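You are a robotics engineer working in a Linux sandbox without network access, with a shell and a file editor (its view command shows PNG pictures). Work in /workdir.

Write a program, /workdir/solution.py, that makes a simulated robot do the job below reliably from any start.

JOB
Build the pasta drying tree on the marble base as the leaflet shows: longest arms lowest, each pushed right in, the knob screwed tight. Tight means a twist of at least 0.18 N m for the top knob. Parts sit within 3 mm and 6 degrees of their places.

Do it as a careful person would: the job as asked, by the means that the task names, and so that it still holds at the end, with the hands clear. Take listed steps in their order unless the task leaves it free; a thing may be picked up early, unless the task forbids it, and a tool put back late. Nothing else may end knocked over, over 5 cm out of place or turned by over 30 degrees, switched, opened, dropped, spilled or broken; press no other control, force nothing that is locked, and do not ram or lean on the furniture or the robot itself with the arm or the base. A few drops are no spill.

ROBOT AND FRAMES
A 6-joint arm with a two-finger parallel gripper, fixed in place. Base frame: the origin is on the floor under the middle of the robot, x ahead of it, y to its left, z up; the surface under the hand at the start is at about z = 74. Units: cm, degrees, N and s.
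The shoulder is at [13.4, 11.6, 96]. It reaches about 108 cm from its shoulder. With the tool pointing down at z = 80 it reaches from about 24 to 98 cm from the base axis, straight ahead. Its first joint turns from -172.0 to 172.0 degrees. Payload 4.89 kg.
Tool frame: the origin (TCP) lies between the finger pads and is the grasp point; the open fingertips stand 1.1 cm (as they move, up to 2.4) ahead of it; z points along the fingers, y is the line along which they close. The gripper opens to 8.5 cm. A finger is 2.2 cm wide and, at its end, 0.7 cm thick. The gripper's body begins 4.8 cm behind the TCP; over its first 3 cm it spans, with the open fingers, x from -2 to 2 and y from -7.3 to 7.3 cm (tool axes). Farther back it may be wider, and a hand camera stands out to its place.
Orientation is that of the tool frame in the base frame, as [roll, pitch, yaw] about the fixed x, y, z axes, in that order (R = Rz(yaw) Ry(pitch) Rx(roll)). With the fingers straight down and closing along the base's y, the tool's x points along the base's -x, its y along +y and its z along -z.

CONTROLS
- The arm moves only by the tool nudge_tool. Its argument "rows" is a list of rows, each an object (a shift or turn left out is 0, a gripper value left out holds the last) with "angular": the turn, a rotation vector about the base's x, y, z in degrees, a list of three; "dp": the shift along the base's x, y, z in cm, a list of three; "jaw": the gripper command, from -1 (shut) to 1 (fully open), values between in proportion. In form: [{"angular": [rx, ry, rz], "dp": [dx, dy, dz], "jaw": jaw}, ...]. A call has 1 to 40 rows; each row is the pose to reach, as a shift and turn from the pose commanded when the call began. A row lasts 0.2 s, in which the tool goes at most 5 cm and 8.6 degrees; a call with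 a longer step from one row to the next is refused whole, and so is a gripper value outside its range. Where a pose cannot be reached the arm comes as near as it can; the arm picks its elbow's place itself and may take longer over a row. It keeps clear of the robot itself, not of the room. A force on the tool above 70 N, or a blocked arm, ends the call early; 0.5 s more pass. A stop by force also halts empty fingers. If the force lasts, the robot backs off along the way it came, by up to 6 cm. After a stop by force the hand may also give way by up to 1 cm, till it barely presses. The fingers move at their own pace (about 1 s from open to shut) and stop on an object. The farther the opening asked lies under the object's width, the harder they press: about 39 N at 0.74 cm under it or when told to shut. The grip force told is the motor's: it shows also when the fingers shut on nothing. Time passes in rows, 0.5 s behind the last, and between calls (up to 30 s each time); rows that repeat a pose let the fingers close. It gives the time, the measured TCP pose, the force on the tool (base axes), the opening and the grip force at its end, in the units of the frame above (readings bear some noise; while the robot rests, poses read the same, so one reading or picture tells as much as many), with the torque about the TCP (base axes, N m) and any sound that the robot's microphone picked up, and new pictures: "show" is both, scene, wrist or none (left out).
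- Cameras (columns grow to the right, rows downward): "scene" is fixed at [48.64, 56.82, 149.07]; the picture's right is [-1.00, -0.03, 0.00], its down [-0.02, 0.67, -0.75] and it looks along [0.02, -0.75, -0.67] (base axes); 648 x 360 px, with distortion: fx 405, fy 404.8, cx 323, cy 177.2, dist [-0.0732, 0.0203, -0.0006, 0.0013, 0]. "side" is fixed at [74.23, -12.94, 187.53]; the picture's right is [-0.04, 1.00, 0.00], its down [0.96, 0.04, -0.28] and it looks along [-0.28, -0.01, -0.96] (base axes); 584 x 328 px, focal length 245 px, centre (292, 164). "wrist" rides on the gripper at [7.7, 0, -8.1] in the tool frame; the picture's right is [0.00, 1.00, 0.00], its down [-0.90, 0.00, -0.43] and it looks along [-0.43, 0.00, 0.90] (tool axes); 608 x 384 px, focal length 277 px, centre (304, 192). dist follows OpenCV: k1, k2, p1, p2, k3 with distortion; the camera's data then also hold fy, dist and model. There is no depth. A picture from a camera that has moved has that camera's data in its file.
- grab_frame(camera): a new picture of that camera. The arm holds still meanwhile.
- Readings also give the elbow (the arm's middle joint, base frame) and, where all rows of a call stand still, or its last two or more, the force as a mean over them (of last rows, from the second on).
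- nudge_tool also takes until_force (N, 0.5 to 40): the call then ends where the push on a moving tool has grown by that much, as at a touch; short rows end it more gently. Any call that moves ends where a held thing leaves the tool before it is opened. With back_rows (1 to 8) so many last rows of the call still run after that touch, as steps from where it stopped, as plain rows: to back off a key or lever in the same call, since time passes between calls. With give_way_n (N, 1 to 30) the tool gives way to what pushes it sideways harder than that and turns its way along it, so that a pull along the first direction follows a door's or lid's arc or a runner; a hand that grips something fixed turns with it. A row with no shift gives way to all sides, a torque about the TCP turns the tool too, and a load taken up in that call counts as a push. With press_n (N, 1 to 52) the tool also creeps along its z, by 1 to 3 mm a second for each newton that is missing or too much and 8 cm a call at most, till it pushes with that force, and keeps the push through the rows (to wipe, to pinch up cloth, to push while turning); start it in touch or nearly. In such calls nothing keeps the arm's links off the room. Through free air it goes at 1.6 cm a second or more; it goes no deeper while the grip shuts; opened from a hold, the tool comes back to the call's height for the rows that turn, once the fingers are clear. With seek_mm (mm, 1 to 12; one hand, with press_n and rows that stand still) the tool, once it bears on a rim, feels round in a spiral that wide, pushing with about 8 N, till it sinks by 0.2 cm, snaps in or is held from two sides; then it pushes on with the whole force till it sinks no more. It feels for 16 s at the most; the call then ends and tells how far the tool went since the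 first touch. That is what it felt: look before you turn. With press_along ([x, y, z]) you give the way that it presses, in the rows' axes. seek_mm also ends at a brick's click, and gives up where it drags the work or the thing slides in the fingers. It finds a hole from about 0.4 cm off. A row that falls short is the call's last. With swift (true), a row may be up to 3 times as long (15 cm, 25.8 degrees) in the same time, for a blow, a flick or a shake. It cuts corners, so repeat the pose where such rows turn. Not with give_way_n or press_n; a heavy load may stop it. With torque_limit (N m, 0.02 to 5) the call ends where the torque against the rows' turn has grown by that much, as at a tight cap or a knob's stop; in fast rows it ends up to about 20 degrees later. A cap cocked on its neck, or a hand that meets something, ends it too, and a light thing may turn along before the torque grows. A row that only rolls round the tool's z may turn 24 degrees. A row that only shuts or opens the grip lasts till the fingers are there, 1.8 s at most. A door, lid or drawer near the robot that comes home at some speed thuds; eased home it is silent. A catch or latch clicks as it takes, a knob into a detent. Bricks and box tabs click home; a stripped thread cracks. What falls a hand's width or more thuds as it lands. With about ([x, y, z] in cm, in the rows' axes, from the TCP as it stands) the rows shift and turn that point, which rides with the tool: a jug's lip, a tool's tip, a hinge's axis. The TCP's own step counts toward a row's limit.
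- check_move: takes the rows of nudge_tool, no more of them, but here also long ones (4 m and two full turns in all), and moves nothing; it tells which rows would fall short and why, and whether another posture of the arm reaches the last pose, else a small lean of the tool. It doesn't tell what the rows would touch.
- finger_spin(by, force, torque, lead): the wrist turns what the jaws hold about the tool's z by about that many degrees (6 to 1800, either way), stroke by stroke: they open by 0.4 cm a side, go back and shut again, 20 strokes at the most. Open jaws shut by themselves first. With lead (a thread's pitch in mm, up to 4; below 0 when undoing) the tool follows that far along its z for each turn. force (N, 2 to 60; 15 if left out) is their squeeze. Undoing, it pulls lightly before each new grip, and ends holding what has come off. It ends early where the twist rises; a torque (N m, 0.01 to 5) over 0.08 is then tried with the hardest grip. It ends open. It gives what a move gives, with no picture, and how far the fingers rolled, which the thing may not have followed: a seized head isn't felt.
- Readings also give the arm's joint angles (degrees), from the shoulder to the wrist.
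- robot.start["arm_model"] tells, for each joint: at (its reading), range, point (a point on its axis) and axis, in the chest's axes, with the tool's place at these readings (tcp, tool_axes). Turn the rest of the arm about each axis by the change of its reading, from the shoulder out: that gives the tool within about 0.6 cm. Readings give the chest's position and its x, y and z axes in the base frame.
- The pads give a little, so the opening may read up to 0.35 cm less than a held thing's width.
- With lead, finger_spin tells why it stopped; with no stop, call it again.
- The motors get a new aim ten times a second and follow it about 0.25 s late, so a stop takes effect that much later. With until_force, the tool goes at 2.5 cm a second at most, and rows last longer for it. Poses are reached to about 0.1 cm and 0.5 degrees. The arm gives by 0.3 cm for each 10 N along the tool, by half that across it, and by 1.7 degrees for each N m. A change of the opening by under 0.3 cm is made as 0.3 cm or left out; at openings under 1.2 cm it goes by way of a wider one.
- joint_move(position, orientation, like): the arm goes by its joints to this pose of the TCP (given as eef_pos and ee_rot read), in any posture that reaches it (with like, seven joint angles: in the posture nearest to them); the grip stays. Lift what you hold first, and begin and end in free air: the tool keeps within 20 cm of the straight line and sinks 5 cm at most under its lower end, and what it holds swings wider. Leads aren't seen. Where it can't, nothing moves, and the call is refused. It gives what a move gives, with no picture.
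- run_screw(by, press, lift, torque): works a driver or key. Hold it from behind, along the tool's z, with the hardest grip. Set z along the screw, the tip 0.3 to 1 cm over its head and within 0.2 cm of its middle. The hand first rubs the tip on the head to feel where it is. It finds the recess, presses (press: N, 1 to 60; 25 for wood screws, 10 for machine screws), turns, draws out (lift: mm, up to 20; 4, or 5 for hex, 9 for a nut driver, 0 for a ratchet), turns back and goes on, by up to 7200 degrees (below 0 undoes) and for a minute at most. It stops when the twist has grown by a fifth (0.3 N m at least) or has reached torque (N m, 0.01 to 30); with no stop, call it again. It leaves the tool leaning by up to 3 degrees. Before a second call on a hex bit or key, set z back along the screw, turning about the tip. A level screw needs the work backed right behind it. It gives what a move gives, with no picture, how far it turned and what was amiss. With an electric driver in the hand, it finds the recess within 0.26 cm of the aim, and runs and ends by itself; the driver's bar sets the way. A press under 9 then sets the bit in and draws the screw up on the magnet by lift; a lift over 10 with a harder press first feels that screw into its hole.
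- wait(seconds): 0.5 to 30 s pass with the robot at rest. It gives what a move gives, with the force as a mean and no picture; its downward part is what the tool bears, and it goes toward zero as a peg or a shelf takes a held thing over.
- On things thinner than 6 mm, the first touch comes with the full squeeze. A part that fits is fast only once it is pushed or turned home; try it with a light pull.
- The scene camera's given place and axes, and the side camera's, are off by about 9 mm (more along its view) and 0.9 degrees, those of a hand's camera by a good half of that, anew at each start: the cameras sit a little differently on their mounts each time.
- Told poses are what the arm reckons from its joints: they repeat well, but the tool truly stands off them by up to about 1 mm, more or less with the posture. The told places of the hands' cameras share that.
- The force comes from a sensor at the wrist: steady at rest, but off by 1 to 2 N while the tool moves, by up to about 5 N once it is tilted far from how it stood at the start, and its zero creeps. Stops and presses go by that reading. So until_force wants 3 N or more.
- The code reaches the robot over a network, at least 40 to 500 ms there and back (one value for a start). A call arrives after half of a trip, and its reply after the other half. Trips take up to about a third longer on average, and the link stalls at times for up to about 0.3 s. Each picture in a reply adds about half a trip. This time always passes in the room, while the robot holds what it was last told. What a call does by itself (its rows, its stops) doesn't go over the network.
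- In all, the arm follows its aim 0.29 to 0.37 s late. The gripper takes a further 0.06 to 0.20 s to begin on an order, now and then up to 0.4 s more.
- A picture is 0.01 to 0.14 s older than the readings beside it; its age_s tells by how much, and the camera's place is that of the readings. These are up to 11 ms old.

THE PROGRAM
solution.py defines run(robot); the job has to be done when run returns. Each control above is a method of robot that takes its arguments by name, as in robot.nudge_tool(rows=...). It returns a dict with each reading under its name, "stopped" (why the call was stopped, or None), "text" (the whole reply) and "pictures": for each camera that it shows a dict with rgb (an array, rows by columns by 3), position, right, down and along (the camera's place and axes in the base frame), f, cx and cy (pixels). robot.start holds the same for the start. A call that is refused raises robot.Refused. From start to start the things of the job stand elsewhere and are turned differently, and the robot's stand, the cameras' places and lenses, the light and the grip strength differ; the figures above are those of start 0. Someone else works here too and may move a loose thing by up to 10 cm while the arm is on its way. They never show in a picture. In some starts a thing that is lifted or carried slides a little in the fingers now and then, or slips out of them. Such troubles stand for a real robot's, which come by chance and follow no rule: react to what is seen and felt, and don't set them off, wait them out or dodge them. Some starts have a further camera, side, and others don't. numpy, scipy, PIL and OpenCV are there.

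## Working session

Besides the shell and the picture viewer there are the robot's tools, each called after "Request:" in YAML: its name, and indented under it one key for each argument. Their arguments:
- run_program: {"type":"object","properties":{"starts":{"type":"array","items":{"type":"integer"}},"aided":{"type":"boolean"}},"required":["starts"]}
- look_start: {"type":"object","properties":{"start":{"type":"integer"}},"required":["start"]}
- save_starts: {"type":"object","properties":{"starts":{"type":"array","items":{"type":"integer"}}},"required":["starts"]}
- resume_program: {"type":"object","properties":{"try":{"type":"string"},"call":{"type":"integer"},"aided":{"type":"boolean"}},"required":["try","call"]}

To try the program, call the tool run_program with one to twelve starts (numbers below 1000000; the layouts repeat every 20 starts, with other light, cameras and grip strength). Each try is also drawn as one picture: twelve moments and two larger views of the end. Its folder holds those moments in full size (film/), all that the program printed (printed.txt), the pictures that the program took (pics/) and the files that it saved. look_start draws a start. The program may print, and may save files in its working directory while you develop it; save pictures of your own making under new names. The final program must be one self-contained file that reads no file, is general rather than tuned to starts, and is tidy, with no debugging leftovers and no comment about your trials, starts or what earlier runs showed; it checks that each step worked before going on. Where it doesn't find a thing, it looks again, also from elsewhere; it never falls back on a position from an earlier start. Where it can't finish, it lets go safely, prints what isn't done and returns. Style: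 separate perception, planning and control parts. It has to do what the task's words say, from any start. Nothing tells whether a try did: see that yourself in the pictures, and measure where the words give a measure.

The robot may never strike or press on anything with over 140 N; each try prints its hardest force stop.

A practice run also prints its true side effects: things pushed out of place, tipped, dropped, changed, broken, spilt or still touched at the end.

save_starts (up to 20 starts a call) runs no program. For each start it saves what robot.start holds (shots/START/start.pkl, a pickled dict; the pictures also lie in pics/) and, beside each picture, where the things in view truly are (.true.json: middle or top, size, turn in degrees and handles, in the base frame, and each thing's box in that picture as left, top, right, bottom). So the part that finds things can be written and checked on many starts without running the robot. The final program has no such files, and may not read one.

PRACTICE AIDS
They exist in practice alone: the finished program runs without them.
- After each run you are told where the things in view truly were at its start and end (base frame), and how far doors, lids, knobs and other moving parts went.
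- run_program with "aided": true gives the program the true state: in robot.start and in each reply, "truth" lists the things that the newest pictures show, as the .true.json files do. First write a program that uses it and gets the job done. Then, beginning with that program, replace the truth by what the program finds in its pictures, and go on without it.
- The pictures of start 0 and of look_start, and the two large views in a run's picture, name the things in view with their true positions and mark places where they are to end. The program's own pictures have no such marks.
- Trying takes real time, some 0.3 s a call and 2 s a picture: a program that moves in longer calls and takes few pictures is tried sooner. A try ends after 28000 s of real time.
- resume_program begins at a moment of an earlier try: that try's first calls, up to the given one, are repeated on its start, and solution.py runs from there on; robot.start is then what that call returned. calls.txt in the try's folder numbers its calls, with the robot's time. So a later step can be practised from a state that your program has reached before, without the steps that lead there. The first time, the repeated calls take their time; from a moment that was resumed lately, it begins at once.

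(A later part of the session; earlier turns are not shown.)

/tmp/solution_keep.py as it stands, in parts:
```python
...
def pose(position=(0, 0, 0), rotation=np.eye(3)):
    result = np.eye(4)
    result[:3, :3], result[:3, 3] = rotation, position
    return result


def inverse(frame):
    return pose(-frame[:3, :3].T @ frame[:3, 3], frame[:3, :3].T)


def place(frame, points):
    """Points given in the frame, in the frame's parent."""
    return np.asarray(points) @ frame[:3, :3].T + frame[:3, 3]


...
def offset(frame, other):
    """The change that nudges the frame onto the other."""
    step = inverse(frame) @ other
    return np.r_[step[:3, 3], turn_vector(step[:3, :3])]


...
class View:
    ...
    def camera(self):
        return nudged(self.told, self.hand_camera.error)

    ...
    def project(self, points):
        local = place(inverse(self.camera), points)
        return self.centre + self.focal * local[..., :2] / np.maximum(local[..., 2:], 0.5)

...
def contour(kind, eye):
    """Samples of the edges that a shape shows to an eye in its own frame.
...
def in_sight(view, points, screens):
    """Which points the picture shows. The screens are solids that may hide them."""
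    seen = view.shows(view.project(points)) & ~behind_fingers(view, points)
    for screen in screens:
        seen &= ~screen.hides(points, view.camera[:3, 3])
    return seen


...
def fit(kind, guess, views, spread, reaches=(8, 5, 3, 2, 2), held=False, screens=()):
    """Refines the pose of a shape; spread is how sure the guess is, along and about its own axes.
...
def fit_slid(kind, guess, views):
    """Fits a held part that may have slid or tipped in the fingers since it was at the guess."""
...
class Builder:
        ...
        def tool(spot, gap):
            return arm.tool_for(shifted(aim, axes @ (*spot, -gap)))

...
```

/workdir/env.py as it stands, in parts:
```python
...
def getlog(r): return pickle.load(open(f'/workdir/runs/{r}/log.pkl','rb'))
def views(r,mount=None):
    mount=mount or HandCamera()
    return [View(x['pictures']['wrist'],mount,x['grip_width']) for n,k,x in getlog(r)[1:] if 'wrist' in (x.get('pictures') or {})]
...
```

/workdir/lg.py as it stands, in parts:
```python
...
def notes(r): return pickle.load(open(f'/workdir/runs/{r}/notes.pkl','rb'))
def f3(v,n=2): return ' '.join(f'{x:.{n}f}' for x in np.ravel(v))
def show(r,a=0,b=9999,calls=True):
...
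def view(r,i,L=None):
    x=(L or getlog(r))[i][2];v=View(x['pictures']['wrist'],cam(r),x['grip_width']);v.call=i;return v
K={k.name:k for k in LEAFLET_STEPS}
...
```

Request:
run_program:
  starts: [1040,1041,1042,1043,1044,1045,1046,1047,1048,1049,1050,1051]

```text
start 1040: the program ran to its end; ended at 1199 s after 424 calls; force stops 0; side effects: none; picture: runs/038_start1040/film.png
truly, at the start (base frame, cm): marble base middle [57.2, -23.8, 88.0], turned -136.0 degrees; long sleeve middle [15.4, -61.5, 79.0], turned -179.0 degrees; pale hub middle [75.7, -11.9, 75.2], turned 151.0 degrees; long arm middle [77.2, 9.7, 76.1], turned -60.0 degrees; long arm middle [28.3, -35.0, 76.1], turned -18.0 degrees; long arm middle [66.1, 3.3, 76.1], turned -60.0 degrees; long arm middle [26.3, -41.1, 76.1], turned -18.0 degrees; short sleeve middle [23.6, -58.0, 75.8], turned 81.0 degrees; dark hub middle [51.0, -9.3, 75.2], turned -33.0 degrees; medium arm middle [71.6, 6.5, 76.1], turned -60.0 degrees; medium arm middle [24.3, -47.1, 76.1], turned -18.0 degrees; medium arm middle [29.3, -32.0, 76.1], turned -18.0 degrees; medium arm middle [68.9, 4.9, 76.1], turned -60.0 degrees; short sleeve middle [62.0, -40.6, 75.8], turned 151.0 degrees; pale hub middle [94.3, -18.8, 75.2], turned -37.0 degrees; short arm middle [63.3, 1.7, 76.1], turned -60.0 degrees
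truly, at the end (base frame, cm): marble base middle [57.3, -23.8, 88.0], turned -136.0 degrees; long sleeve middle [57.3, -23.8, 81.4], turned -130.0 degrees; pale hub middle [57.3, -23.8, 99.6], turned -2.0 degrees; long arm middle [66.1, -23.8, 87.3], turned 0.0 degrees; long arm middle [57.1, -32.7, 87.3], turned -91.0 degrees; long arm middle [57.3, -15.0, 87.3], turned -90.0 degrees; long arm middle [48.4, -24.1, 87.3], turned -178.0 degrees; short sleeve middle [57.3, -23.8, 96.6], turned 27.0 degrees; dark hub middle [57.3, -23.8, 93.6], turned -47.0 degrees; medium arm middle [51.9, -28.8, 93.4], turned -137.0 degrees; medium arm middle [52.3, -18.4, 93.4], turned 133.0 degrees; medium arm middle [62.7, -18.8, 93.4], turned 43.0 degrees; medium arm middle [62.2, -29.2, 93.4], turned -48.0 degrees; short sleeve middle [57.2, -23.8, 90.6], turned 102.0 degrees; pale hub middle [57.3, -23.8, 87.6], turned -179.0 degrees; short arm middle [57.5, -18.0, 99.4], turned -92.0 degrees
The tree is built and its knob is tight.

start 1041: the program ran to its end; ended at 1208 s after 453 calls; force stops 0; side effects: none; picture: runs/038_start1041/film.png
truly, at the start (base frame, cm): marble base middle [65.1, -32.1, 88.0], turned 149.0 degrees; long sleeve middle [31.1, -83.1, 79.0], turned 92.0 degrees; pale hub middle [90.6, -31.7, 75.2], turned 87.0 degrees; long arm middle [83.0, -1.9, 76.1], turned -41.0 degrees; long arm middle [38.1, -55.7, 76.1], turned -17.0 degrees; long arm middle [74.6, -11.6, 76.1], turned -41.0 degrees; long arm middle [36.3, -61.8, 76.1], turned -17.0 degrees; short sleeve middle [17.9, -65.2, 75.8], turned 139.0 degrees; dark hub middle [73.2, -47.1, 75.2], turned -13.0 degrees; medium arm middle [78.8, -6.8, 76.1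], turned -41.0 degrees; medium arm middle [34.4, -67.9, 76.1], turned -17.0 degrees; medium arm middle [39.1, -52.6, 76.1], turned -17.0 degrees; medium arm middle [76.7, -9.2, 76.1], turned -41.0 degrees; short sleeve middle [57.6, -45.1, 75.8], turned 44.0 degrees; pale hub middle [90.0, 3.5, 75.2], turned -125.0 degrees; short arm middle [72.5, -14.0, 76.1], turned -41.0 degrees
truly, at the end (base frame, cm): marble base middle [65.1, -32.1, 88.0], turned 149.0 degrees; long sleeve middle [65.1, -32.1, 81.4], turned 150.0 degrees; pale hub middle [65.1, -32.0, 87.6], turned 104.0 degrees; long arm middle [62.8, -23.5, 87.3], turned -75.0 degrees; long arm middle [73.6, -29.8, 87.3], turned 15.0 degrees; long arm middle [56.5, -34.1, 87.3], turned 13.0 degrees; long arm middle [67.1, -40.6, 87.3], turned 103.0 degrees; short sleeve middle [65.1, -32.1, 96.6], turned 11.0 degrees; dark hub middle [65.1, -32.1, 93.6], turned -30.0 degrees; medium arm middle [71.4, -35.8, 93.4], turned -31.0 degrees; medium arm middle [58.7, -28.5, 93.4], turned -29.0 degrees; medium arm middle [61.4, -38.4, 93.4], turned -121.0 degrees; medium arm middle [68.7, -25.7, 93.4], turned 60.0 degrees; short sleeve middle [65.1, -32.1, 90.6], turned 54.0 degrees; pale hub middle [65.1, -32.1, 99.6], turned -166.0 degrees; short arm middle [63.6, -26.4, 99.4], turned -76.0 degrees
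Setback: the knob is not in the hand.
The tree is built and its knob is tight.

start 1042: the program ran to its end; ended at 1200 s after 432 calls; force stops 0; side effects: none; picture: runs/038_start1042/film.png
truly, at the start (base frame, cm): marble base middle [71.6, -30.3, 88.0], turned -135.0 degrees; long sleeve middle [46.4, -40.3, 79.0], turned -40.0 degrees; pale hub middle [108.6, -26.9, 75.2], turned 55.0 degrees; long arm middle [94.3, -7.5, 76.1], turned -56.0 degrees; long arm middle [36.7, -49.6, 76.1], turned -47.0 degrees; long arm middle [83.7, -14.7, 76.1], turned -56.0 degrees; long arm middle [32.0, -53.9, 76.1], turned -47.0 degrees; short sleeve middle [54.3, -37.6, 75.8], turned 22.0 degrees; dark hub middle [95.9, -33.4, 75.2], turned 108.0 degrees; medium arm middle [89.0, -11.1, 76.1], turned -56.0 degrees; medium arm middle [27.3, -58.3, 76.1], turned -47.0 degrees; medium arm middle [39.1, -47.4, 76.1], turned -47.0 degrees; medium arm middle [86.4, -12.9, 76.1], turned -56.0 degrees; short sleeve middle [40.4, -36.6, 75.8], turned -27.0 degrees; pale hub middle [97.8, 7.4, 75.2], turned 127.0 degrees; short arm middle [81.1, -16.5, 76.1], turned -56.0 degrees
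truly, at the end (base frame, cm): marble base middle [71.6, -30.3, 88.0], turned -135.0 degrees; long sleeve middle [71.7, -30.3, 81.4], turned -52.0 degrees; pale hub middle [71.6, -30.3, 99.6], turned 0.0 degrees; long arm middle [71.5, -21.4, 87.3], turned -89.0 degrees; long arm middle [80.5, -30.4, 87.3], turned -2.0 degrees; long arm middle [62.8, -30.4, 87.3], turned 1.0 degrees; long arm middle [71.8, -39.0, 87.3], turned 91.0 degrees; short sleeve middle [71.6, -30.3, 90.6], turned 42.0 degrees; dark hub middle [71.6, -30.2, 93.6], turned 46.0 degrees; medium arm middle [66.4, -25.2, 93.4], turned -44.0 degrees; medium arm middle [76.9, -35.3, 93.4], turned -43.0 degrees; medium arm middle [66.6, -35.5, 93.4], turned 46.0 degrees; medium arm middle [76.7, -25.0, 93.4], turned -134.0 degrees; short sleeve middle [71.6, -30.3, 96.6], turned -174.0 degrees; pale hub middle [71.6, -30.2, 87.6], turned 90.0 degrees; short arm middle [77.4, -30.1, 99.4], turned -178.0 degrees
The tree is built and its knob is tight.

start 1043: the program ran to its end; ended at 1075 s after 404 calls; force stops 0; side effects: none; picture: runs/038_start1043/film.png
truly, at the start (base frame, cm): marble base middle [56.2, -53.2, 88.0], turned 145.0 degrees; long sleeve middle [13.7, -78.0, 79.0], turned 46.0 degrees; pale hub middle [60.4, -34.9, 75.2], turned 140.0 degrees; long arm middle [93.0, -20.3, 76.1], turned -61.0 degrees; long arm middle [31.8, -57.9, 76.1], turned -31.0 degrees; long arm middle [81.8, -26.4, 76.1], turned -61.0 degrees; long arm middle [28.5, -63.4, 76.1], turned -31.0 degrees; short sleeve middle [29.9, -87.7, 75.8], turned -58.0 degrees; dark hub middle [82.5, -50.8, 75.2], turned -37.0 degrees; medium arm middle [87.4, -23.4, 76.1], turned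 -61.0 degrees; medium arm middle [25.2, -68.9, 76.1], turned -31.0 degrees; medium arm middle [33.5, -55.2, 76.1], turned -31.0 degrees; medium arm middle [84.6, -24.9, 76.1], turned -61.0 degrees; short sleeve middle [22.2, -87.7, 75.8], turned 120.0 degrees; pale hub middle [93.3, -34.5, 75.2], turned -124.0 degrees; short arm middle [79.0, -28.0, 76.1], turned -61.0 degrees
truly, at the end (base frame, cm): marble base middle [56.2, -53.2, 88.0], turned 145.0 degrees; long sleeve middle [56.1, -53.1, 81.4], turned 96.0 degrees; pale hub middle [56.2, -53.2, 99.6], turned 100.0 degrees; long arm middle [54.6, -44.5, 87.3], turned -80.0 degrees; long arm middle [47.5, -54.6, 87.3], turned -171.0 degrees; long arm middle [58.0, -61.8, 87.3], turned -78.0 degrees; long arm middle [64.8, -51.4, 87.3], turned 12.0 degrees; short sleeve middle [56.1, -53.3, 90.6], turned 14.0 degrees; dark hub middle [56.2, -53.2, 93.6], turned -35.0 degrees; medium arm middle [62.1, -57.5, 93.4], turned -36.0 degrees; medium arm middle [60.3, -47.2, 93.4], turned 55.0 degrees; medium arm middle [50.2, -49.0, 93.4], turned -35.0 degrees; medium arm middle [52.1, -59.3, 93.4], turned 56.0 degrees; short sleeve middle [56.2, -53.2, 96.6], turned 169.0 degrees; pale hub middle [56.2, -53.2, 87.6], turned -80.0 degrees; short arm middle [55.2, -47.4, 99.4], turned -81.0 degrees
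The tree is built and its knob is tight.

start 1044: the program ran to its end; ended at 1133 s after 429 calls; force stops 0; side effects: none; picture: runs/038_start1044/film.png
truly, at the start (base frame, cm): marble base middle [49.9, -26.9, 88.0], turned -123.0 degrees; long sleeve middle [37.1, -36.7, 79.0], turned 55.0 degrees; pale hub middle [56.3, -9.6, 75.2], turned 27.0 degrees; long arm middle [71.2, 9.0, 76.1], turned -47.0 degrees; long arm middle [26.7, -45.6, 76.1], turned -35.0 degrees; long arm middle [61.8, 0.3, 76.1], turned -47.0 degrees; long arm middle [23.0, -50.8, 76.1], turned -35.0 degrees; short sleeve middle [4.7, -53.2, 75.8], turned 134.0 degrees; dark hub middle [83.1, 1.8, 75.2], turned -174.0 degrees; medium arm middle [66.5, 4.7, 76.1], turned -47.0 degrees; medium arm middle [19.3, -56.1, 76.1], turned -35.0 degrees; medium arm middle [28.6, -43.0, 76.1], turned -35.0 degrees; medium arm middle [64.1, 2.5, 76.1], turned -47.0 degrees; short sleeve middle [30.8, -29.6, 75.8], turned -151.0 degrees; pale hub middle [76.2, 15.5, 75.2], turned -34.0 degrees; short arm middle [59.4, -1.8, 76.1], turned -47.0 degrees
truly, at the end (base frame, cm): marble base middle [49.9, -26.9, 88.0], turned -123.0 degrees; long sleeve middle [49.9, -27.0, 81.4], turned 50.0 degrees; pale hub middle [49.9, -27.0, 99.6], turned 11.0 degrees; long arm middle [58.5, -25.1, 87.3], turned 12.0 degrees; long arm middle [48.1, -18.3, 87.3], turned 102.0 degrees; long arm middle [41.3, -28.7, 87.3], turned -168.0 degrees; long arm middle [51.5, -35.6, 87.3], turned -80.0 degrees; short sleeve middle [49.9, -26.9, 90.6], turned 78.0 degrees; dark hub middle [49.9, -26.9, 93.6], turned -124.0 degrees; medium arm middle [43.9, -22.8, 93.4], turned 145.0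 degrees; medium arm middle [54.0, -20.9, 93.4], turned 56.0 degrees; medium arm middle [56.1, -30.9, 93.4], turned -33.0 degrees; medium arm middle [45.9, -33.0, 93.4], turned -123.0 degrees; short sleeve middle [49.9, -26.9, 96.6], turned -106.0 degrees; pale hub middle [49.9, -26.9, 87.6], turned 12.0 degrees; short arm middle [55.6, -25.7, 99.4], turned -168.0 degrees
The tree is built and its knob is tight.

start 1045: the program ran to its end; ended at 1342 s after 429 calls; force stops 0; side effects: none; picture: runs/038_start1045/film.png
truly, at the start (base frame, cm): marble base middle [61.9, -34.2, 88.0], turned -146.0 degrees; long sleeve middle [41.4, -70.0, 79.0], turned 74.0 degrees; pale hub middle [71.8, -19.4, 75.2], turned 22.0 degrees; long arm middle [102.5, -8.4, 76.1], turned -73.0 degrees; long arm middle [42.3, -46.8, 76.1], turned -43.0 degrees; long arm middle [90.2, -12.0, 76.1], turned -73.0 degrees; long arm middle [38.0, -51.5, 76.1], turned -43.0 degrees; short sleeve middle [52.8, -59.9, 75.8], turned 114.0 degrees; dark hub middle [89.7, -29.3, 75.2], turned 165.0 degrees; medium arm middle [96.3, -10.2, 76.1], turned -73.0 degrees; medium arm middle [33.6, -56.3, 76.1], turned -43.0 degrees; medium arm middle [44.5, -44.5, 76.1], turned -43.0 degrees; medium arm middle [93.3, -11.1, 76.1], turned -73.0 degrees; short sleeve middle [70.6, -47.5, 75.8], turned -137.0 degrees; pale hub middle [109.5, 0.1, 75.2], turned 62.0 degrees; short arm middle [87.1, -12.9, 76.1], turned -73.0 degrees
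truly, at the end (base frame, cm): marble base middle [61.9, -34.2, 88.0], turned -146.0 degrees; long sleeve middle [62.0, -34.2, 81.4], turned 101.0 degrees; pale hub middle [61.9, -34.3, 99.6], turned 167.0 degrees; long arm middle [60.1, -42.9, 87.3], turned 79.0 degrees; long arm middle [63.8, -25.6, 87.3], turned 78.0 degrees; long arm middle [70.6, -36.0, 87.3], turned 169.0 degrees; long arm middle [53.3, -32.4, 87.3], turned 168.0 degrees; short sleeve middle [61.9, -34.3, 90.6], turned 132.0 degrees; dark hub middle [61.9, -34.2, 93.6], turned 124.0 degrees; medium arm middle [65.9, -40.3, 93.4], turned 123.0 degrees; medium arm middle [55.8, -38.2, 93.4], turned -147.0 degrees; medium arm middle [68.1, -30.2, 93.4], turned 33.0 degrees; medium arm middle [57.9, -28.1, 93.4], turned -57.0 degrees; short sleeve middle [61.9, -34.3, 96.6], turned 103.0 degrees; pale hub middle [61.9, -34.2, 87.6], turned 169.0 degrees; short arm middle [63.1, -28.5, 99.4], turned -101.0 degrees
The tree is built and its knob is tight.

start 1046: the program ran to its end; ended at 1242 s after 437 calls; force stops 0; side effects: none; picture: runs/038_start1046/film.png
truly, at the start (base frame, cm): marble base middle [49.3, -45.4, 88.0], turned -41.0 degrees; long sleeve middle [35.2, -51.4, 79.0], turned -93.0 degrees; pale hub middle [65.3, -38.3, 75.2], turned -34.0 degrees; long arm middle [83.9, -22.4, 76.1], turned -62.0 degrees; long arm middle [30.3, -63.3, 76.1], turned -33.0 degrees; long arm middle [72.6, -28.4, 76.1], turned -62.0 degrees; long arm middle [26.8, -68.7, 76.1], turned -33.0 degrees; short sleeve middle [32.2, -83.5, 75.8], turned -77.0 degrees; dark hub middle [69.2, -47.6, 75.2], turned -10.0 degrees; medium arm middle [78.2, -25.4, 76.1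], turned -62.0 degrees; medium arm middle [23.3, -74.0, 76.1], turned -33.0 degrees; medium arm middle [32.1, -60.7, 76.1], turned -33.0 degrees; medium arm middle [75.4, -26.9, 76.1], turned -62.0 degrees; short sleeve middle [24.3, -90.0, 75.8], turned 160.0 degrees; pale hub middle [100.7, -25.8, 75.2], turned 98.0 degrees; short arm middle [69.8, -29.9, 76.1], turned -62.0 degrees
truly, at the end (base frame, cm): marble base middle [49.3, -45.4, 88.0], turned -41.0 degrees; long sleeve middle [49.3, -45.5, 81.4], turned -92.0 degrees; pale hub middle [49.3, -45.4, 99.6], turned -176.0 degrees; long arm middle [48.6, -36.6, 87.3], turned -86.0 degrees; long arm middle [58.1, -44.9, 87.3], turned 3.0 degrees; long arm middle [49.8, -54.2, 87.3], turned -86.0 degrees; long arm middle [40.5, -45.8, 87.3], turned -177.0 degrees; short sleeve middle [49.3, -45.4, 96.6], turned -21.0 degrees; dark hub middle [49.2, -45.4, 93.6], turned -41.0 degrees; medium arm middle [54.8, -50.2, 93.4], turned -40.0 degrees; medium arm middle [54.0, -39.9, 93.4], turned 49.0 degrees; medium arm middle [44.4, -50.9, 93.4], turned -131.0 degrees; medium arm middle [43.7, -40.6, 93.4], turned 139.0 degrees; short sleeve middle [49.3, -45.5, 90.6], turned -108.0 degrees; pale hub middle [49.3, -45.4, 87.6], turned 94.0 degrees; short arm middle [48.9, -39.5, 99.4], turned -87.0 degrees
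Setback: the short sleeve is not where it was.
The tree is built and its knob is tight.

start 1047: the program ran to its end; ended at 1116 s after 406 calls; force stops 0; side effects: none; picture: runs/038_start1047/film.png
truly, at the start (base frame, cm): marble base middle [49.6, -38.1, 88.0], turned 33.0 degrees; long sleeve middle [30.0, -75.1, 79.0], turned 71.0 degrees; pale hub middle [68.7, -23.8, 75.2], turned -95.0 degrees; long arm middle [83.3, -3.1, 76.1], turned -37.0 degrees; long arm middle [32.6, -48.2, 76.1], turned -40.0 degrees; long arm middle [75.5, -13.2, 76.1], turned -37.0 degrees; long arm middle [28.6, -53.2, 76.1], turned -40.0 degrees; short sleeve middle [35.9, -65.6, 75.8], turned -156.0 degrees; dark hub middle [68.3, -50.0, 75.2], turned 41.0 degrees; medium arm middle [79.4, -8.2, 76.1], turned -37.0 degrees; medium arm middle [24.5, -58.1, 76.1], turned -40.0 degrees; medium arm middle [34.7, -45.8, 76.1], turned -40.0 degrees; medium arm middle [77.5, -10.7, 76.1], turned -37.0 degrees; short sleeve middle [17.4, -63.5, 75.8], turned 151.0 degrees; pale hub middle [82.2, -43.1, 75.2], turned 46.0 degrees; short arm middle [73.6, -15.8, 76.1], turned -37.0 degrees
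truly, at the end (base frame, cm): marble base middle [49.6, -38.1, 88.0], turned 33.0 degrees; long sleeve middle [49.7, -38.1, 81.4], turned 138.0 degrees; pale hub middle [49.7, -38.1, 99.6], turned -102.0 degrees; long arm middle [51.5, -29.4, 87.3], turned -102.0 degrees; long arm middle [58.3, -39.8, 87.3], turned -12.0 degrees; long arm middle [41.0, -36.3, 87.3], turned 169.0 degrees; long arm middle [47.7, -46.6, 87.3], turned -103.0 degrees; short sleeve middle [49.6, -38.1, 90.6], turned -160.0 degrees; dark hub middle [49.6, -38.1, 93.6], turned 127.0 degrees; medium arm middle [45.4, -32.1, 93.4], turned -55.0 degrees; medium arm middle [43.8, -42.5, 93.4], turned -142.0 degrees; medium arm middle [53.9, -44.0, 93.4], turned -54.0 degrees; medium arm middle [55.5, -33.6, 93.4], turned 37.0 degrees; short sleeve middle [49.6, -38.1, 96.6], turned 98.0 degrees; pale hub middle [49.7, -38.0, 87.6], turned 168.0 degrees; short arm middle [50.9, -32.4, 99.4], turned 78.0 degrees
The tree is built and its knob is tight.

start 1048: the program ran to its end; ended at 1153 s after 422 calls; force stops 0; side effects: none; picture: runs/038_start1048/film.png
truly, at the start (base frame, cm): marble base middle [49.8, -35.8, 88.0], turned -148.0 degrees; long sleeve middle [33.3, -67.1, 79.0], turned 144.0 degrees; pale hub middle [75.0, -29.8, 75.2], turned -8.0 degrees; long arm middle [86.6, -1.7, 76.1], turned -56.0 degrees; long arm middle [28.2, -50.0, 76.1], turned -41.0 degrees; long arm middle [75.9, -8.8, 76.1], turned -56.0 degrees; long arm middle [24.0, -54.8, 76.1], turned -41.0 degrees; short sleeve middle [44.6, -62.1, 75.8], turned -26.0 degrees; dark hub middle [64.4, -21.2, 75.2], turned 54.0 degrees; medium arm middle [81.2, -5.2, 76.1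], turned -56.0 degrees; medium arm middle [19.8, -59.7, 76.1], turned -41.0 degrees; medium arm middle [30.2, -47.6, 76.1], turned -41.0 degrees; medium arm middle [78.6, -7.0, 76.1], turned -56.0 degrees; short sleeve middle [58.1, -48.9, 75.8], turned 133.0 degrees; pale hub middle [86.8, -25.2, 75.2], turned 176.0 degrees; short arm middle [73.3, -10.6, 76.1], turned -56.0 degrees
truly, at the end (base frame, cm): marble base middle [49.8, -35.8, 88.0], turned -148.0 degrees; long sleeve middle [49.8, -35.8, 81.4], turned -155.0 degrees; pale hub middle [49.9, -35.8, 99.6], turned -103.0 degrees; long arm middle [52.0, -27.2, 87.3], turned -104.0 degrees; long arm middle [47.8, -44.3, 87.3], turned -104.0 degrees; long arm middle [41.3, -33.7, 87.3], turned 166.0 degrees; long arm middle [58.5, -37.8, 87.3], turned -13.0 degrees; short sleeve middle [49.8, -35.8, 96.6], turned 82.0 degrees; dark hub middle [49.9, -35.8, 93.6], turned 32.0 degrees; medium arm middle [45.8, -29.8, 93.4], turned -55.0 degrees; medium arm middle [56.1, -31.9, 93.4], turned 32.0 degrees; medium arm middle [43.7, -39.8, 93.4], turned -147.0 degrees; medium arm middle [53.8, -42.0, 93.4], turned -57.0 degrees; short sleeve middle [49.9, -35.8, 90.6], turned 45.0 degrees; pale hub middle [49.9, -35.8, 87.6], turned 167.0 degrees; short arm middle [51.1, -30.1, 99.4], turned -103.0 degrees
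The tree is built and its knob is tight.

start 1049: the program ran to its end; ended at 1334 s after 486 calls; force stops 0; side effects: none; picture: runs/038_start1049/film.png
truly, at the start (base frame, cm): marble base middle [59.6, -39.4, 88.0], turned 124.0 degrees; long sleeve middle [12.8, -71.3, 79.0], turned -53.0 degrees; pale hub middle [44.6, -31.3, 75.2], turned -152.0 degrees; long arm middle [80.6, -4.2, 76.1], turned -46.0 degrees; long arm middle [31.5, -54.9, 76.1], turned -49.0 degrees; long arm middle [71.4, -13.1, 76.1], turned -46.0 degrees; long arm middle [26.7, -59.1, 76.1], turned -49.0 degrees; short sleeve middle [44.4, -55.7, 75.8], turned 175.0 degrees; dark hub middle [79.6, -23.5, 75.2], turned -123.0 degrees; medium arm middle [76.0, -8.6, 76.1], turned -46.0 degrees; medium arm middle [21.9, -63.3, 76.1], turned -49.0 degrees; medium arm middle [34.0, -52.8, 76.1], turned -49.0 degrees; medium arm middle [73.7, -10.9, 76.1], turned -46.0 degrees; short sleeve middle [36.6, -38.1, 75.8], turned -66.0 degrees; pale hub middle [73.6, -30.9, 75.2], turned -75.0 degrees; short arm middle [69.1, -15.3, 76.1], turned -46.0 degrees
truly, at the end (base frame, cm): marble base middle [59.6, -39.4, 88.0], turned 124.0 degrees; long sleeve middle [59.5, -39.4, 81.4], turned -115.0 degrees; pale hub middle [59.5, -39.4, 99.6], turned 169.0 degrees; long arm middle [61.3, -30.8, 87.3], turned -101.0 degrees; long arm middle [50.9, -37.7, 87.3], turned -11.0 degrees; long arm middle [57.6, -48.0, 87.3], turned -103.0 degrees; long arm middle [68.2, -41.1, 87.3], turned 169.0 degrees; short sleeve middle [59.5, -39.4, 90.6], turned 150.0 degrees; dark hub middle [59.6, -39.4, 93.6], turned -147.0 degrees; medium arm middle [55.4, -33.4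, 93.4], turned -55.0 degrees; medium arm middle [63.5, -45.6, 93.4], turned -58.0 degrees; medium arm middle [65.7, -35.4, 93.4], turned 33.0 degrees; medium arm middle [53.4, -43.4, 93.4], turned -147.0 degrees; short sleeve middle [59.5, -39.4, 96.6], turned 13.0 degrees; pale hub middle [59.5, -39.4, 87.6], turned -101.0 degrees; short arm middle [60.7, -33.7, 99.4], turned -101.0 degrees
Setback: there is no room with the long sleeve as it sits in the hand.
Setback: the short sleeve has swung round in the fingers.
The tree is built and its knob is tight.

start 1050: the program ran to its end; ended at 1177 s after 451 calls; force stops 0; side effects: none; picture: runs/038_start1050/film.png
truly, at the start (base frame, cm): marble base middle [52.4, -46.9, 88.0], turned -29.0 degrees; long sleeve middle [34.0, -50.3, 79.0], turned -130.0 degrees; pale hub middle [79.2, -59.3, 75.2], turned -155.0 degrees; long arm middle [88.5, -8.9, 76.1], turned -37.0 degrees; long arm middle [31.6, -62.9, 76.1], turned -32.0 degrees; long arm middle [80.7, -19.1, 76.1], turned -37.0 degrees; long arm middle [28.2, -68.3, 76.1], turned -32.0 degrees; short sleeve middle [48.3, -65.9, 75.8], turned -158.0 degrees; dark hub middle [67.9, -29.4, 75.2], turned -180.0 degrees; medium arm middle [84.6, -14.0, 76.1], turned -37.0 degrees; medium arm middle [24.8, -73.7, 76.1], turned -32.0 degrees; medium arm middle [33.3, -60.2, 76.1], turned -32.0 degrees; medium arm middle [82.7, -16.5, 76.1], turned -37.0 degrees; short sleeve middle [38.0, -80.0, 75.8], turned -61.0 degrees; pale hub middle [88.6, -31.1, 75.2], turned 75.0 degrees; short arm middle [78.8, -21.6, 76.1], turned -37.0 degrees
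truly, at the end (base frame, cm): marble base middle [52.4, -46.9, 88.0], turned -28.0 degrees; long sleeve middle [52.4, -46.9, 81.4], turned -134.0 degrees; pale hub middle [52.4, -46.8, 87.6], turned -74.0 degrees; long arm middle [49.8, -38.4, 87.3], turned -73.0 degrees; long arm middle [60.8, -44.3, 87.3], turned 17.0 degrees; long arm middle [54.9, -55.3, 87.3], turned -74.0 degrees; long arm middle [43.9, -49.2, 87.3], turned -165.0 degrees; short sleeve middle [52.4, -46.9, 96.6], turned -174.0 degrees; dark hub middle [52.4, -46.9, 93.6], turned 61.0 degrees; medium arm middle [58.8, -50.4, 93.4], turned -28.0 degrees; medium arm middle [55.9, -40.5, 93.4], turned 62.0 degrees; medium arm middle [48.7, -53.2, 93.4], turned -121.0 degrees; medium arm middle [46.0, -43.2, 93.4], turned 150.0 degrees; short sleeve middle [52.4, -46.9, 90.6], turned -4.0 degrees; pale hub middle [52.4, -46.9, 99.6], turned -164.0 degrees; short arm middle [53.9, -52.5, 99.4], turned -76.0 degrees
The tree is built and its knob is tight.

start 1051: the program ran to its end; ended at 1333 s after 500 calls; force stops 0; side effects: none; picture: runs/038_start1051/film.png
truly, at the start (base frame, cm): marble base middle [65.7, -29.7, 88.0], turned 46.0 degrees; long sleeve middle [56.0, -38.4, 79.0], turned 73.0 degrees; pale hub middle [90.6, -24.1, 75.2], turned 146.0 degrees; long arm middle [80.8, -3.9, 76.1], turned -19.0 degrees; long arm middle [40.3, -51.4, 76.1], turned -50.0 degrees; long arm middle [76.7, -16.0, 76.1], turned -19.0 degrees; long arm middle [35.4, -55.6, 76.1], turned -50.0 degrees; short sleeve middle [45.6, -41.7, 75.8], turned 175.0 degrees; dark hub middle [82.9, -42.8, 75.2], turned 66.0 degrees; medium arm middle [78.8, -10.0, 76.1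], turned -19.0 degrees; medium arm middle [30.5, -59.7, 76.1], turned -50.0 degrees; medium arm middle [42.7, -49.4, 76.1], turned -50.0 degrees; medium arm middle [77.8, -13.0, 76.1], turned -19.0 degrees; short sleeve middle [75.5, -39.4, 75.8], turned 120.0 degrees; pale hub middle [105.5, -0.9, 75.2], turned 7.0 degrees; short arm middle [75.7, -19.1, 76.1], turned -19.0 degrees
truly, at the end (base frame, cm): marble base middle [65.7, -29.7, 88.0], turned 46.0 degrees; long sleeve middle [65.7, -29.8, 81.4], turned 83.0 degrees; pale hub middle [65.7, -29.7, 99.6], turned 91.0 degrees; long arm middle [74.6, -29.7, 87.3], turned 1.0 degrees; long arm middle [57.0, -30.0, 87.3], turned 2.0 degrees; long arm middle [65.8, -38.6, 87.3], turned -90.0 degrees; long arm middle [65.6, -20.9, 87.3], turned 91.0 degrees; short sleeve middle [65.7, -29.8, 96.6], turned -150.0 degrees; dark hub middle [65.8, -29.8, 93.6], turned 135.0 degrees; medium arm middle [70.9, -35.0, 93.4], turned -46.0 degrees; medium arm middle [60.7, -24.5, 93.4], turned 134.0 degrees; medium arm middle [60.6, -34.9, 93.4], turned -135.0 degrees; medium arm middle [70.9, -24.6, 93.4], turned 45.0 degrees; short sleeve middle [65.7, -29.8, 90.6], turned -2.0 degrees; pale hub middle [65.8, -29.8, 87.6], turned 1.0 degrees; short arm middle [71.6, -29.5, 99.4], turned 3.0 degrees
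Setback: the long arm is not where it was.
The tree is built and its knob is tight.
```

```bash
cd /workdir; cp -r src src_038; for s in 1041 1046 1049 1051; do echo == $s; python lc.py 038_start$s | cut -c1-230 | grep -A2 '!!'; done; echo; for s in 1040 1041 1042 1043 1044 1045 1046 1047 1048 1049 1050 1051; do python lc.py 038_start$s > /tmp/lc_$s; echo $s $(grep -o "PUSH[-0-9.]*\|SEEK\|UNFELT\|DOUBT\|RESCUE\|STOP[0-9]*\|REFUSED\|put_down\| x " /tmp/lc_$s | tr '\n' ' ') '|' $(grep "step knob" /tmp/lc_$s | tail -1| grep -o "spin\[[0-9]*" | tr -d 'spin[' | tr '\n' ' ') '|' $(grep inspect /tmp/lc_$s | grep -o "S[-0-9.]*" | tr -d S | sort -n | sed -n '1p;$p' | tr '\n' ' '); done
```

```text
== 1041
370 826s step knob STOP377[stopped in row 4: the held thing left the tool; the commande] !!377:the knob is not in the hand
377 840s explore  0/1 0/1 1/1 H(0.00 -0.02 -0.00,0.0)
420 968s put_down 
== 1046
166 404s step short sleeve L(0.0 -0.0 0.0|nan 0.0 0.0) !!168:the short sleeve is not where it was
168 409s explore  13/13
185 444s step short sleeve H(0.04 -0.02 -0.11,-0.2) SEEK F(0.00 -0.00 0.02,-0.0|0.4 0.9)
== 1049
45 124s step long sleeve H(-0.47 0.02 -1.42,-11.6) !!56:there is no room with the long sleeve as it sits in the hand
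57 164s put_down 
62 178s explore  19/19
--
306 727s step short sleeve H(9.00 9.00 9.00,9.0) !!317:the short sleeve has swung round in the fingers
318 760s put_down 
323 771s explore  7/7
== 1051
129 336s step long arm L(0.0 -0.0 -0.0|0.0 0.0 nan) !!142:the long arm is not where it was
142 357s explore  16/17 16/17 17/17
176 433s step long arm H(-0.00 0.01 -0.06,-0.0) F(-0.02 0.01 -0.07,0.4|0.8 0.9). P-0.02 S-0.04

1040 SEEK PUSH-0.02 PUSH0.04 SEEK | 1020 900 251 | -0.26 0.27
1041 SEEK STOP377 put_down | 1020 900 261 | -0.12 0.21
1042 put_down put_down | 980 900 304 | -0.03 0.09
1043 SEEK UNFELT | 1050 900 227 | -0.07 0.12
1044 put_down SEEK | 1100 900 181 | -0.02 0.08
1045 put_down put_down SEEK | 1090 900 181 | -0.20 0.20
1046 put_down SEEK SEEK | 1180 900 102 | -0.11 0.14
1047 SEEK SEEK PUSH-0.02 | 1030 900 252 | -0.07 0.10
1048 put_down put_down | 1100 900 181 | -0.06 0.12
1049 put_down put_down put_down SEEK | 1100 900 381 | -0.08 0.14
1050 put_down SEEK UNFELT SEEK | 1190 890 103 | -0.00 0.10
1051 put_down put_down put_down put_down UNFELT | 1130 900 130 | -0.02 0.09
```

```bash
cd /workdir && grep -h UNFELT /tmp/lc_1043 /tmp/lc_1050 /tmp/lc_1051 | cut -c1-200; grep "step knob" /tmp/lc_1049 | cut -c1-200; python - <<'E'
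from lg import *
for r in ('038_start1043','038_start1050','038_start1051'):
    for c,name,args,res in notes(r):
        if name=='<slide_down' and not res: print(r);show(r,c-5,c)
E
python lg.py 038_start1051 129 142 | cut -c1-160
```

```text
164 399s step dark hub H(-0.03 0.09 -0.78,0.0) UNFELT F(0.02 0.01 0.00,0.0|0.7 nan)
185 436s step dark hub H(-0.17 -0.41 -0.58,-0.1) SEEK UNFELT F(0.01 0.02 -0.03,-0.8|0.5 1.0)
269 666s step dark hub H(0.04 -0.02 -0.16,-0.3) UNFELT F(-0.01 -0.02 -0.07,0.0|0.6 nan)
458 1091s step knob H(-0.08 0.15 0.00,0.0). P-0.02 spin[1100 ] spin[900 ] spin[381 the twist at the wrist rose to the torque asked for]
038_start1043
175 425s look @ 52.15 -46.45 99.66 F -1.3 0.5 -2.1 w5.55 
    fit_held dark hub -0.03 0.09 -0.78 0.13 0.03 1.91
    fit_rod 0.06 -0.12 0.00 0.00 0.00 0.00
176 428s 6r[4.1 -6.0 7.2]  @ 56.15 -52.55 106.89 F -2.1 0.6 -2.0 w5.55 
177 436s 40r[0.0 0.0 -3.9] until_force=4 @ 56.21 -52.50 103.01 F -1.8 0.4 -1.6 w5.55 
178 438s 3r[0.0 0.0 -0.3] until_force=4 @ 56.23 -52.57 102.67 F -1.5 0.3 -1.8 w5.55 
179 441s 13r[0.0 0.0 -6.4] until_force=22 @ 56.22 -52.56 96.36 F -1.5 0.8 -1.5 w5.55 
180 444s 13r[0.0 0.0 -1.3] until_force=10 @ 56.19 -52.58 95.06 F -1.4 0.6 -1.4 w5.55 
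    <slide_down False
038_start1050
195 461s look @ 54.72 -54.45 99.65 F 0.2 0.0 1.1 w5.57 
    fit_held dark hub -0.17 -0.41 -0.58 -0.15 -0.10 -1.61
    fit_rod 0.02 0.03 0.00 0.00 0.00 0.00
196 463s 6r[-2.4 7.2 7.0]  @ 52.29 -47.18 106.63 F 1.1 -0.3 1.1 w5.57 
197 468s 40r[0.0 0.0 -3.9] until_force=4 @ 52.30 -47.28 104.94 F 0.7 -1.3 1.8 w5.57 stopped in row 22: the force on the tool changed by as much as was ask
198 474s 2r[0.0 0.0 0.0] press_n=12 seek_mm=2 @ 52.25 -47.41 102.16 F 0.0 0.5 1.8 w5.57 stopped in row 2: it sank and bears again, or is held from two sides; 
199 478s 13r[0.0 -0.0 -6.1] until_force=22 @ 52.27 -47.38 96.29 F -0.1 3.5 5.6 w5.57 
200 481s 14r[0.0 -0.0 -1.3] until_force=10 @ 52.25 -47.39 95.31 F 0.0 3.2 14.0 w5.57 
    <slide_down False
038_start1051
279 689s look @ 69.82 -36.31 99.68 F -4.0 -0.9 -0.4 w5.61 
    fit_held dark hub 0.04 -0.02 -0.16 0.05 -0.31 0.13
    fit_rod -0.01 0.05 0.00 0.00 0.00 0.00
280 691s 6r[-4.1 6.0 6.6]  @ 65.74 -30.44 106.30 F -3.5 -1.3 -0.4 w5.61 
281 700s 40r[0.0 0.0 -3.9] until_force=4 @ 65.74 -30.50 102.47 F -3.2 -3.6 1.3 w5.61 
282 701s 3r[0.0 0.0 -0.3] until_force=4 @ 65.73 -30.50 102.16 F -2.1 -3.7 2.1 w5.61 
283 705s 13r[0.0 -0.0 -6.4] until_force=22 @ 65.77 -30.46 95.96 F -4.0 -0.2 5.3 w5.61 
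284 708s 14r[0.0 0.0 -1.3] until_force=10 @ 65.78 -30.45 94.97 F -4.1 -0.1 13.5 w5.61 
    <slide_down False
129 336s look @ 62.57 -24.26 93.05 F 3.2 -1.5 -0.1 w7.56 
    fit_on_rod -0.01 0.01 -0.07 -0.00 -0.00 -0.82 | nan 0.91 0.96
    >step long arm
    plan_part tilt 45 roll 0 cost 3.7
130 340s 10r[30.9 9.8 -10.7]  @ 93.43 -14.42 82.22 F 2.6 -0.9 0.0 w2.31 
131 341s look @ 93.44 -14.43 82.27 F 2.6 -0.8 0.0 w2.31 
132 342s 3r[4.7 1.9 -0.7]  @ 98.09 -12.58 81.56 F 2.6 -1.0 0.5 w2.31 
133 344s look @ 98.10 -12.58 81.60 F 2.7 -0.8 0.4 w2.31 
    fit_resting -0.02 0.01 0.04 -0.16 -0.02 0.00 | 1.00 1.00 nan
134 345s 2r[1.3 -2.2 -2.5]  @ 99.38 -14.76 79.13 F 2.8 -0.7 0.4 w2.31 
135 347s 7r[1.2 -2.1 -2.5] until_force=7 @ 100.64 -16.86 76.60 F 2.5 -0.6 0.3 w2.31 
136 349s 1r[0.0 0.0 0.0]  @ 100.63 -16.86 76.61 F 2.9 -0.6 0.2 w0.00 
137 350s 1r[0.0 0.0 0.0]  @ 100.64 -16.86 76.61 F 3.0 -0.8 0.2 w2.29 
138 352s 6r[-2.5 4.3 5.0]  @ 98.19 -12.56 81.61 F 2.6 -1.0 -0.2 w2.29 
139 353s 3r[4.0 3.1 0.7]  @ 102.18 -9.51 82.30 F 2.7 -0.9 0.0 w2.29 
140 354s look @ 102.17 -9.50 82.32 F 2.9 -0.6 0.1 w2.29 
141 356s 3r[-4.0 -3.1 -0.7]  @ 98.19 -12.62 81.63 F 2.8 -0.4 0.3 w2.29 
142 357s look @ 98.19 -12.61 81.63 F 2.8 0.0 0.3 w2.29 
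    fit_resting 0.02 -0.00 -0.00 0.00 0.02 -0.00 | 0.00 0.00 nan
    !take the long arm is not where it was
    >explore 
```

```bash
cd /workdir && cat > t59.py <<'E'
from lg import *
import glob,os
rows=[]
for d in sorted(glob.glob('runs/03[2468]_*')):
    r=os.path.basename(d)
    if not os.path.exists(d+'/notes.pkl'): continue
    N=notes(r);L=None;last=None
    for i,(c,name,args,res) in enumerate(N):
        if name=='fit_held': last=(c,args,res)
        if name=='fit_rod' and res is not None: rod=res
        if name=='<slide_down':
            L=L or getlog(r);x=L[c][2];tool=pose(x['eef_pos'],Rotation.from_euler('xyz',x['ee_rot'],degrees=True).as_matrix())
            seat=rod@args[0];h=(tool@last[2]-seat)[2,3];o=offset(last[1][0][1],last[2])
            rows.append((r,c,last[0],last[1][0][0],h,(tool@last[1][0][1]-seat)[2,3],np.linalg.norm(o[:2]),res))
pickle.dump(rows,open('/tmp/land.pkl','wb'))
for k in sorted({x[3] for x in rows}):
    h=np.array([x[4:6] for x in rows if x[3]==k]);print(k,len(h),'fit',np.percentile(h[:,0],[0,5,50,95,100]).round(2),'grip',np.percentile(h[:,1],[0,5,50,95,100]).round(2))
for x in rows:
    if abs(x[4]+.05)>.22 or abs(x[4]-x[5])>.25: print(x[:4],f3(x[4:7]),x[7])
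E
python t59.py
```

```text
dark hub 45 fit [-0.69 -0.26 -0.1  -0.01  0.13] grip [-0.13 -0.12 -0.04  0.22  0.39]
long sleeve 48 fit [-0.17 -0.13 -0.06  0.03  2.47] grip [-0.11 -0.07 -0.01  0.08  2.47]
pale hub 92 fit [-0.23 -0.18 -0.11 -0.04  0.04] grip [-0.15 -0.11 -0.03  0.07  0.29]
short sleeve 90 fit [-0.37 -0.17 -0.08  0.01  0.2 ] grip [-0.11 -0.08  0.    0.1   0.44]
('032_start423', 89, 84, 'pale hub') -0.04 0.29 0.02 True
('032_start459', 290, 285, 'short sleeve') -0.27 -0.11 0.07 True
('034_start1009', 214, 209, 'short sleeve') -0.37 0.08 0.17 False
('034_start1010', 208, 203, 'short sleeve') -0.04 0.44 0.05 True
('034_start1011', 90, 85, 'long sleeve') 2.47 2.47 0.00 False
('036_start1015', 200, 195, 'dark hub') -0.26 0.22 0.14 False
('036_start1017', 209, 204, 'dark hub') -0.69 -0.05 0.06 False
('036_start1029', 327, 322, 'short sleeve') 0.20 0.11 0.10 True
('038_start1041', 180, 175, 'dark hub') -0.06 0.30 0.05 True
('038_start1043', 180, 175, 'dark hub') -0.68 0.10 0.09 False
('038_start1049', 209, 204, 'short sleeve') -0.14 0.14 0.06 True
('038_start1050', 200, 195, 'dark hub') -0.18 0.39 0.44 False
```

```bash
cd /workdir && cat > t60.py <<'E'
from lg import *
ims=[]
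for r,c in (('038_start1043',175),('036_start1017',204),('034_start1009',209),('038_start1049',317)):
    L=getlog(r)
    n=[x for x in notes(r) if x[1]=='fit_held' and x[0]==c][0]
    kind=K[n[2][0][0]];guess=n[2][0][1];views=[view(r,v[1],L) for v in n[2][0][2]]
    kept=fit(kind,guess,views,(0.2,0.2,0.01,0.3,0.3,6),(5,3,2,2),held=True);slid=fit_slid(kind,guess,views)
    first=fit(kind,guess,views,(0.2,0.2,0.2,0.3,0.3,6),(5,3,2,2),held=True)
    print(r,kind.name)
    for nm,f in (('kept',kept),('first',first),('slid',slid)): print('  ',nm,f3(offset(guess,f.pose)),'|',f3(f.support))
    v=views[-1];im=cv2.resize(cv2.cvtColor(L[v.call][2]['pictures']['wrist']['rgb'],cv2.COLOR_RGB2BGR),None,fx=3,fy=3,interpolation=cv2.INTER_CUBIC)
    for f,col in ((kept,(0,255,0)),(slid,(0,0,255))):
        fr=v.tool@f.pose;s=contour(kind,place(inverse(fr),v.camera[:3,3]));p=place(fr,s[:,:3]);p=p[in_sight(v,p,())]
        for q in v.project(p)[::2]: cv2.circle(im,tuple(np.int32(q*3+1)),1,col,-1)
    ims.append(im[420:1020,600:1224])
cv2.imwrite('v/a.png',np.vstack([np.hstack(ims[:2]),np.hstack(ims[2:])]))
E
python t60.py
```

```text
038_start1043 dark hub
   kept -0.02 0.02 -0.00 0.06 0.03 0.45 | nan 0.58 0.76
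   first -0.02 0.02 -0.04 0.07 0.02 0.52 | nan 0.58 0.79
   slid -0.03 0.09 -0.78 0.13 0.03 1.91 | nan 0.68 0.91
036_start1017 dark hub
   kept 0.00 0.03 -0.00 0.20 -0.10 -0.36 | nan 0.66 0.59
   first -0.00 0.03 -0.06 0.15 -0.11 -0.30 | nan 0.68 0.61
   slid -0.01 0.06 -0.64 0.06 -0.23 -0.16 | nan 0.83 0.81
034_start1009 short sleeve
   kept -0.06 -0.01 0.00 0.04 0.57 0.00 | nan 0.73 0.65
   first -0.06 -0.01 0.00 0.03 0.57 0.00 | nan 0.72 0.65
   slid 0.17 -0.03 -0.47 -0.03 -0.04 -0.00 | nan 0.58 0.98
038_start1049 short sleeve
   kept 0.07 0.04 0.00 -0.00 0.01 0.00 | nan 0.23 0.06
   first 0.12 0.01 -0.07 0.01 0.01 0.00 | nan 0.22 0.08
   slid 0.55 0.01 -0.22 -0.00 0.02 0.00 | nan 0.29 0.46
```

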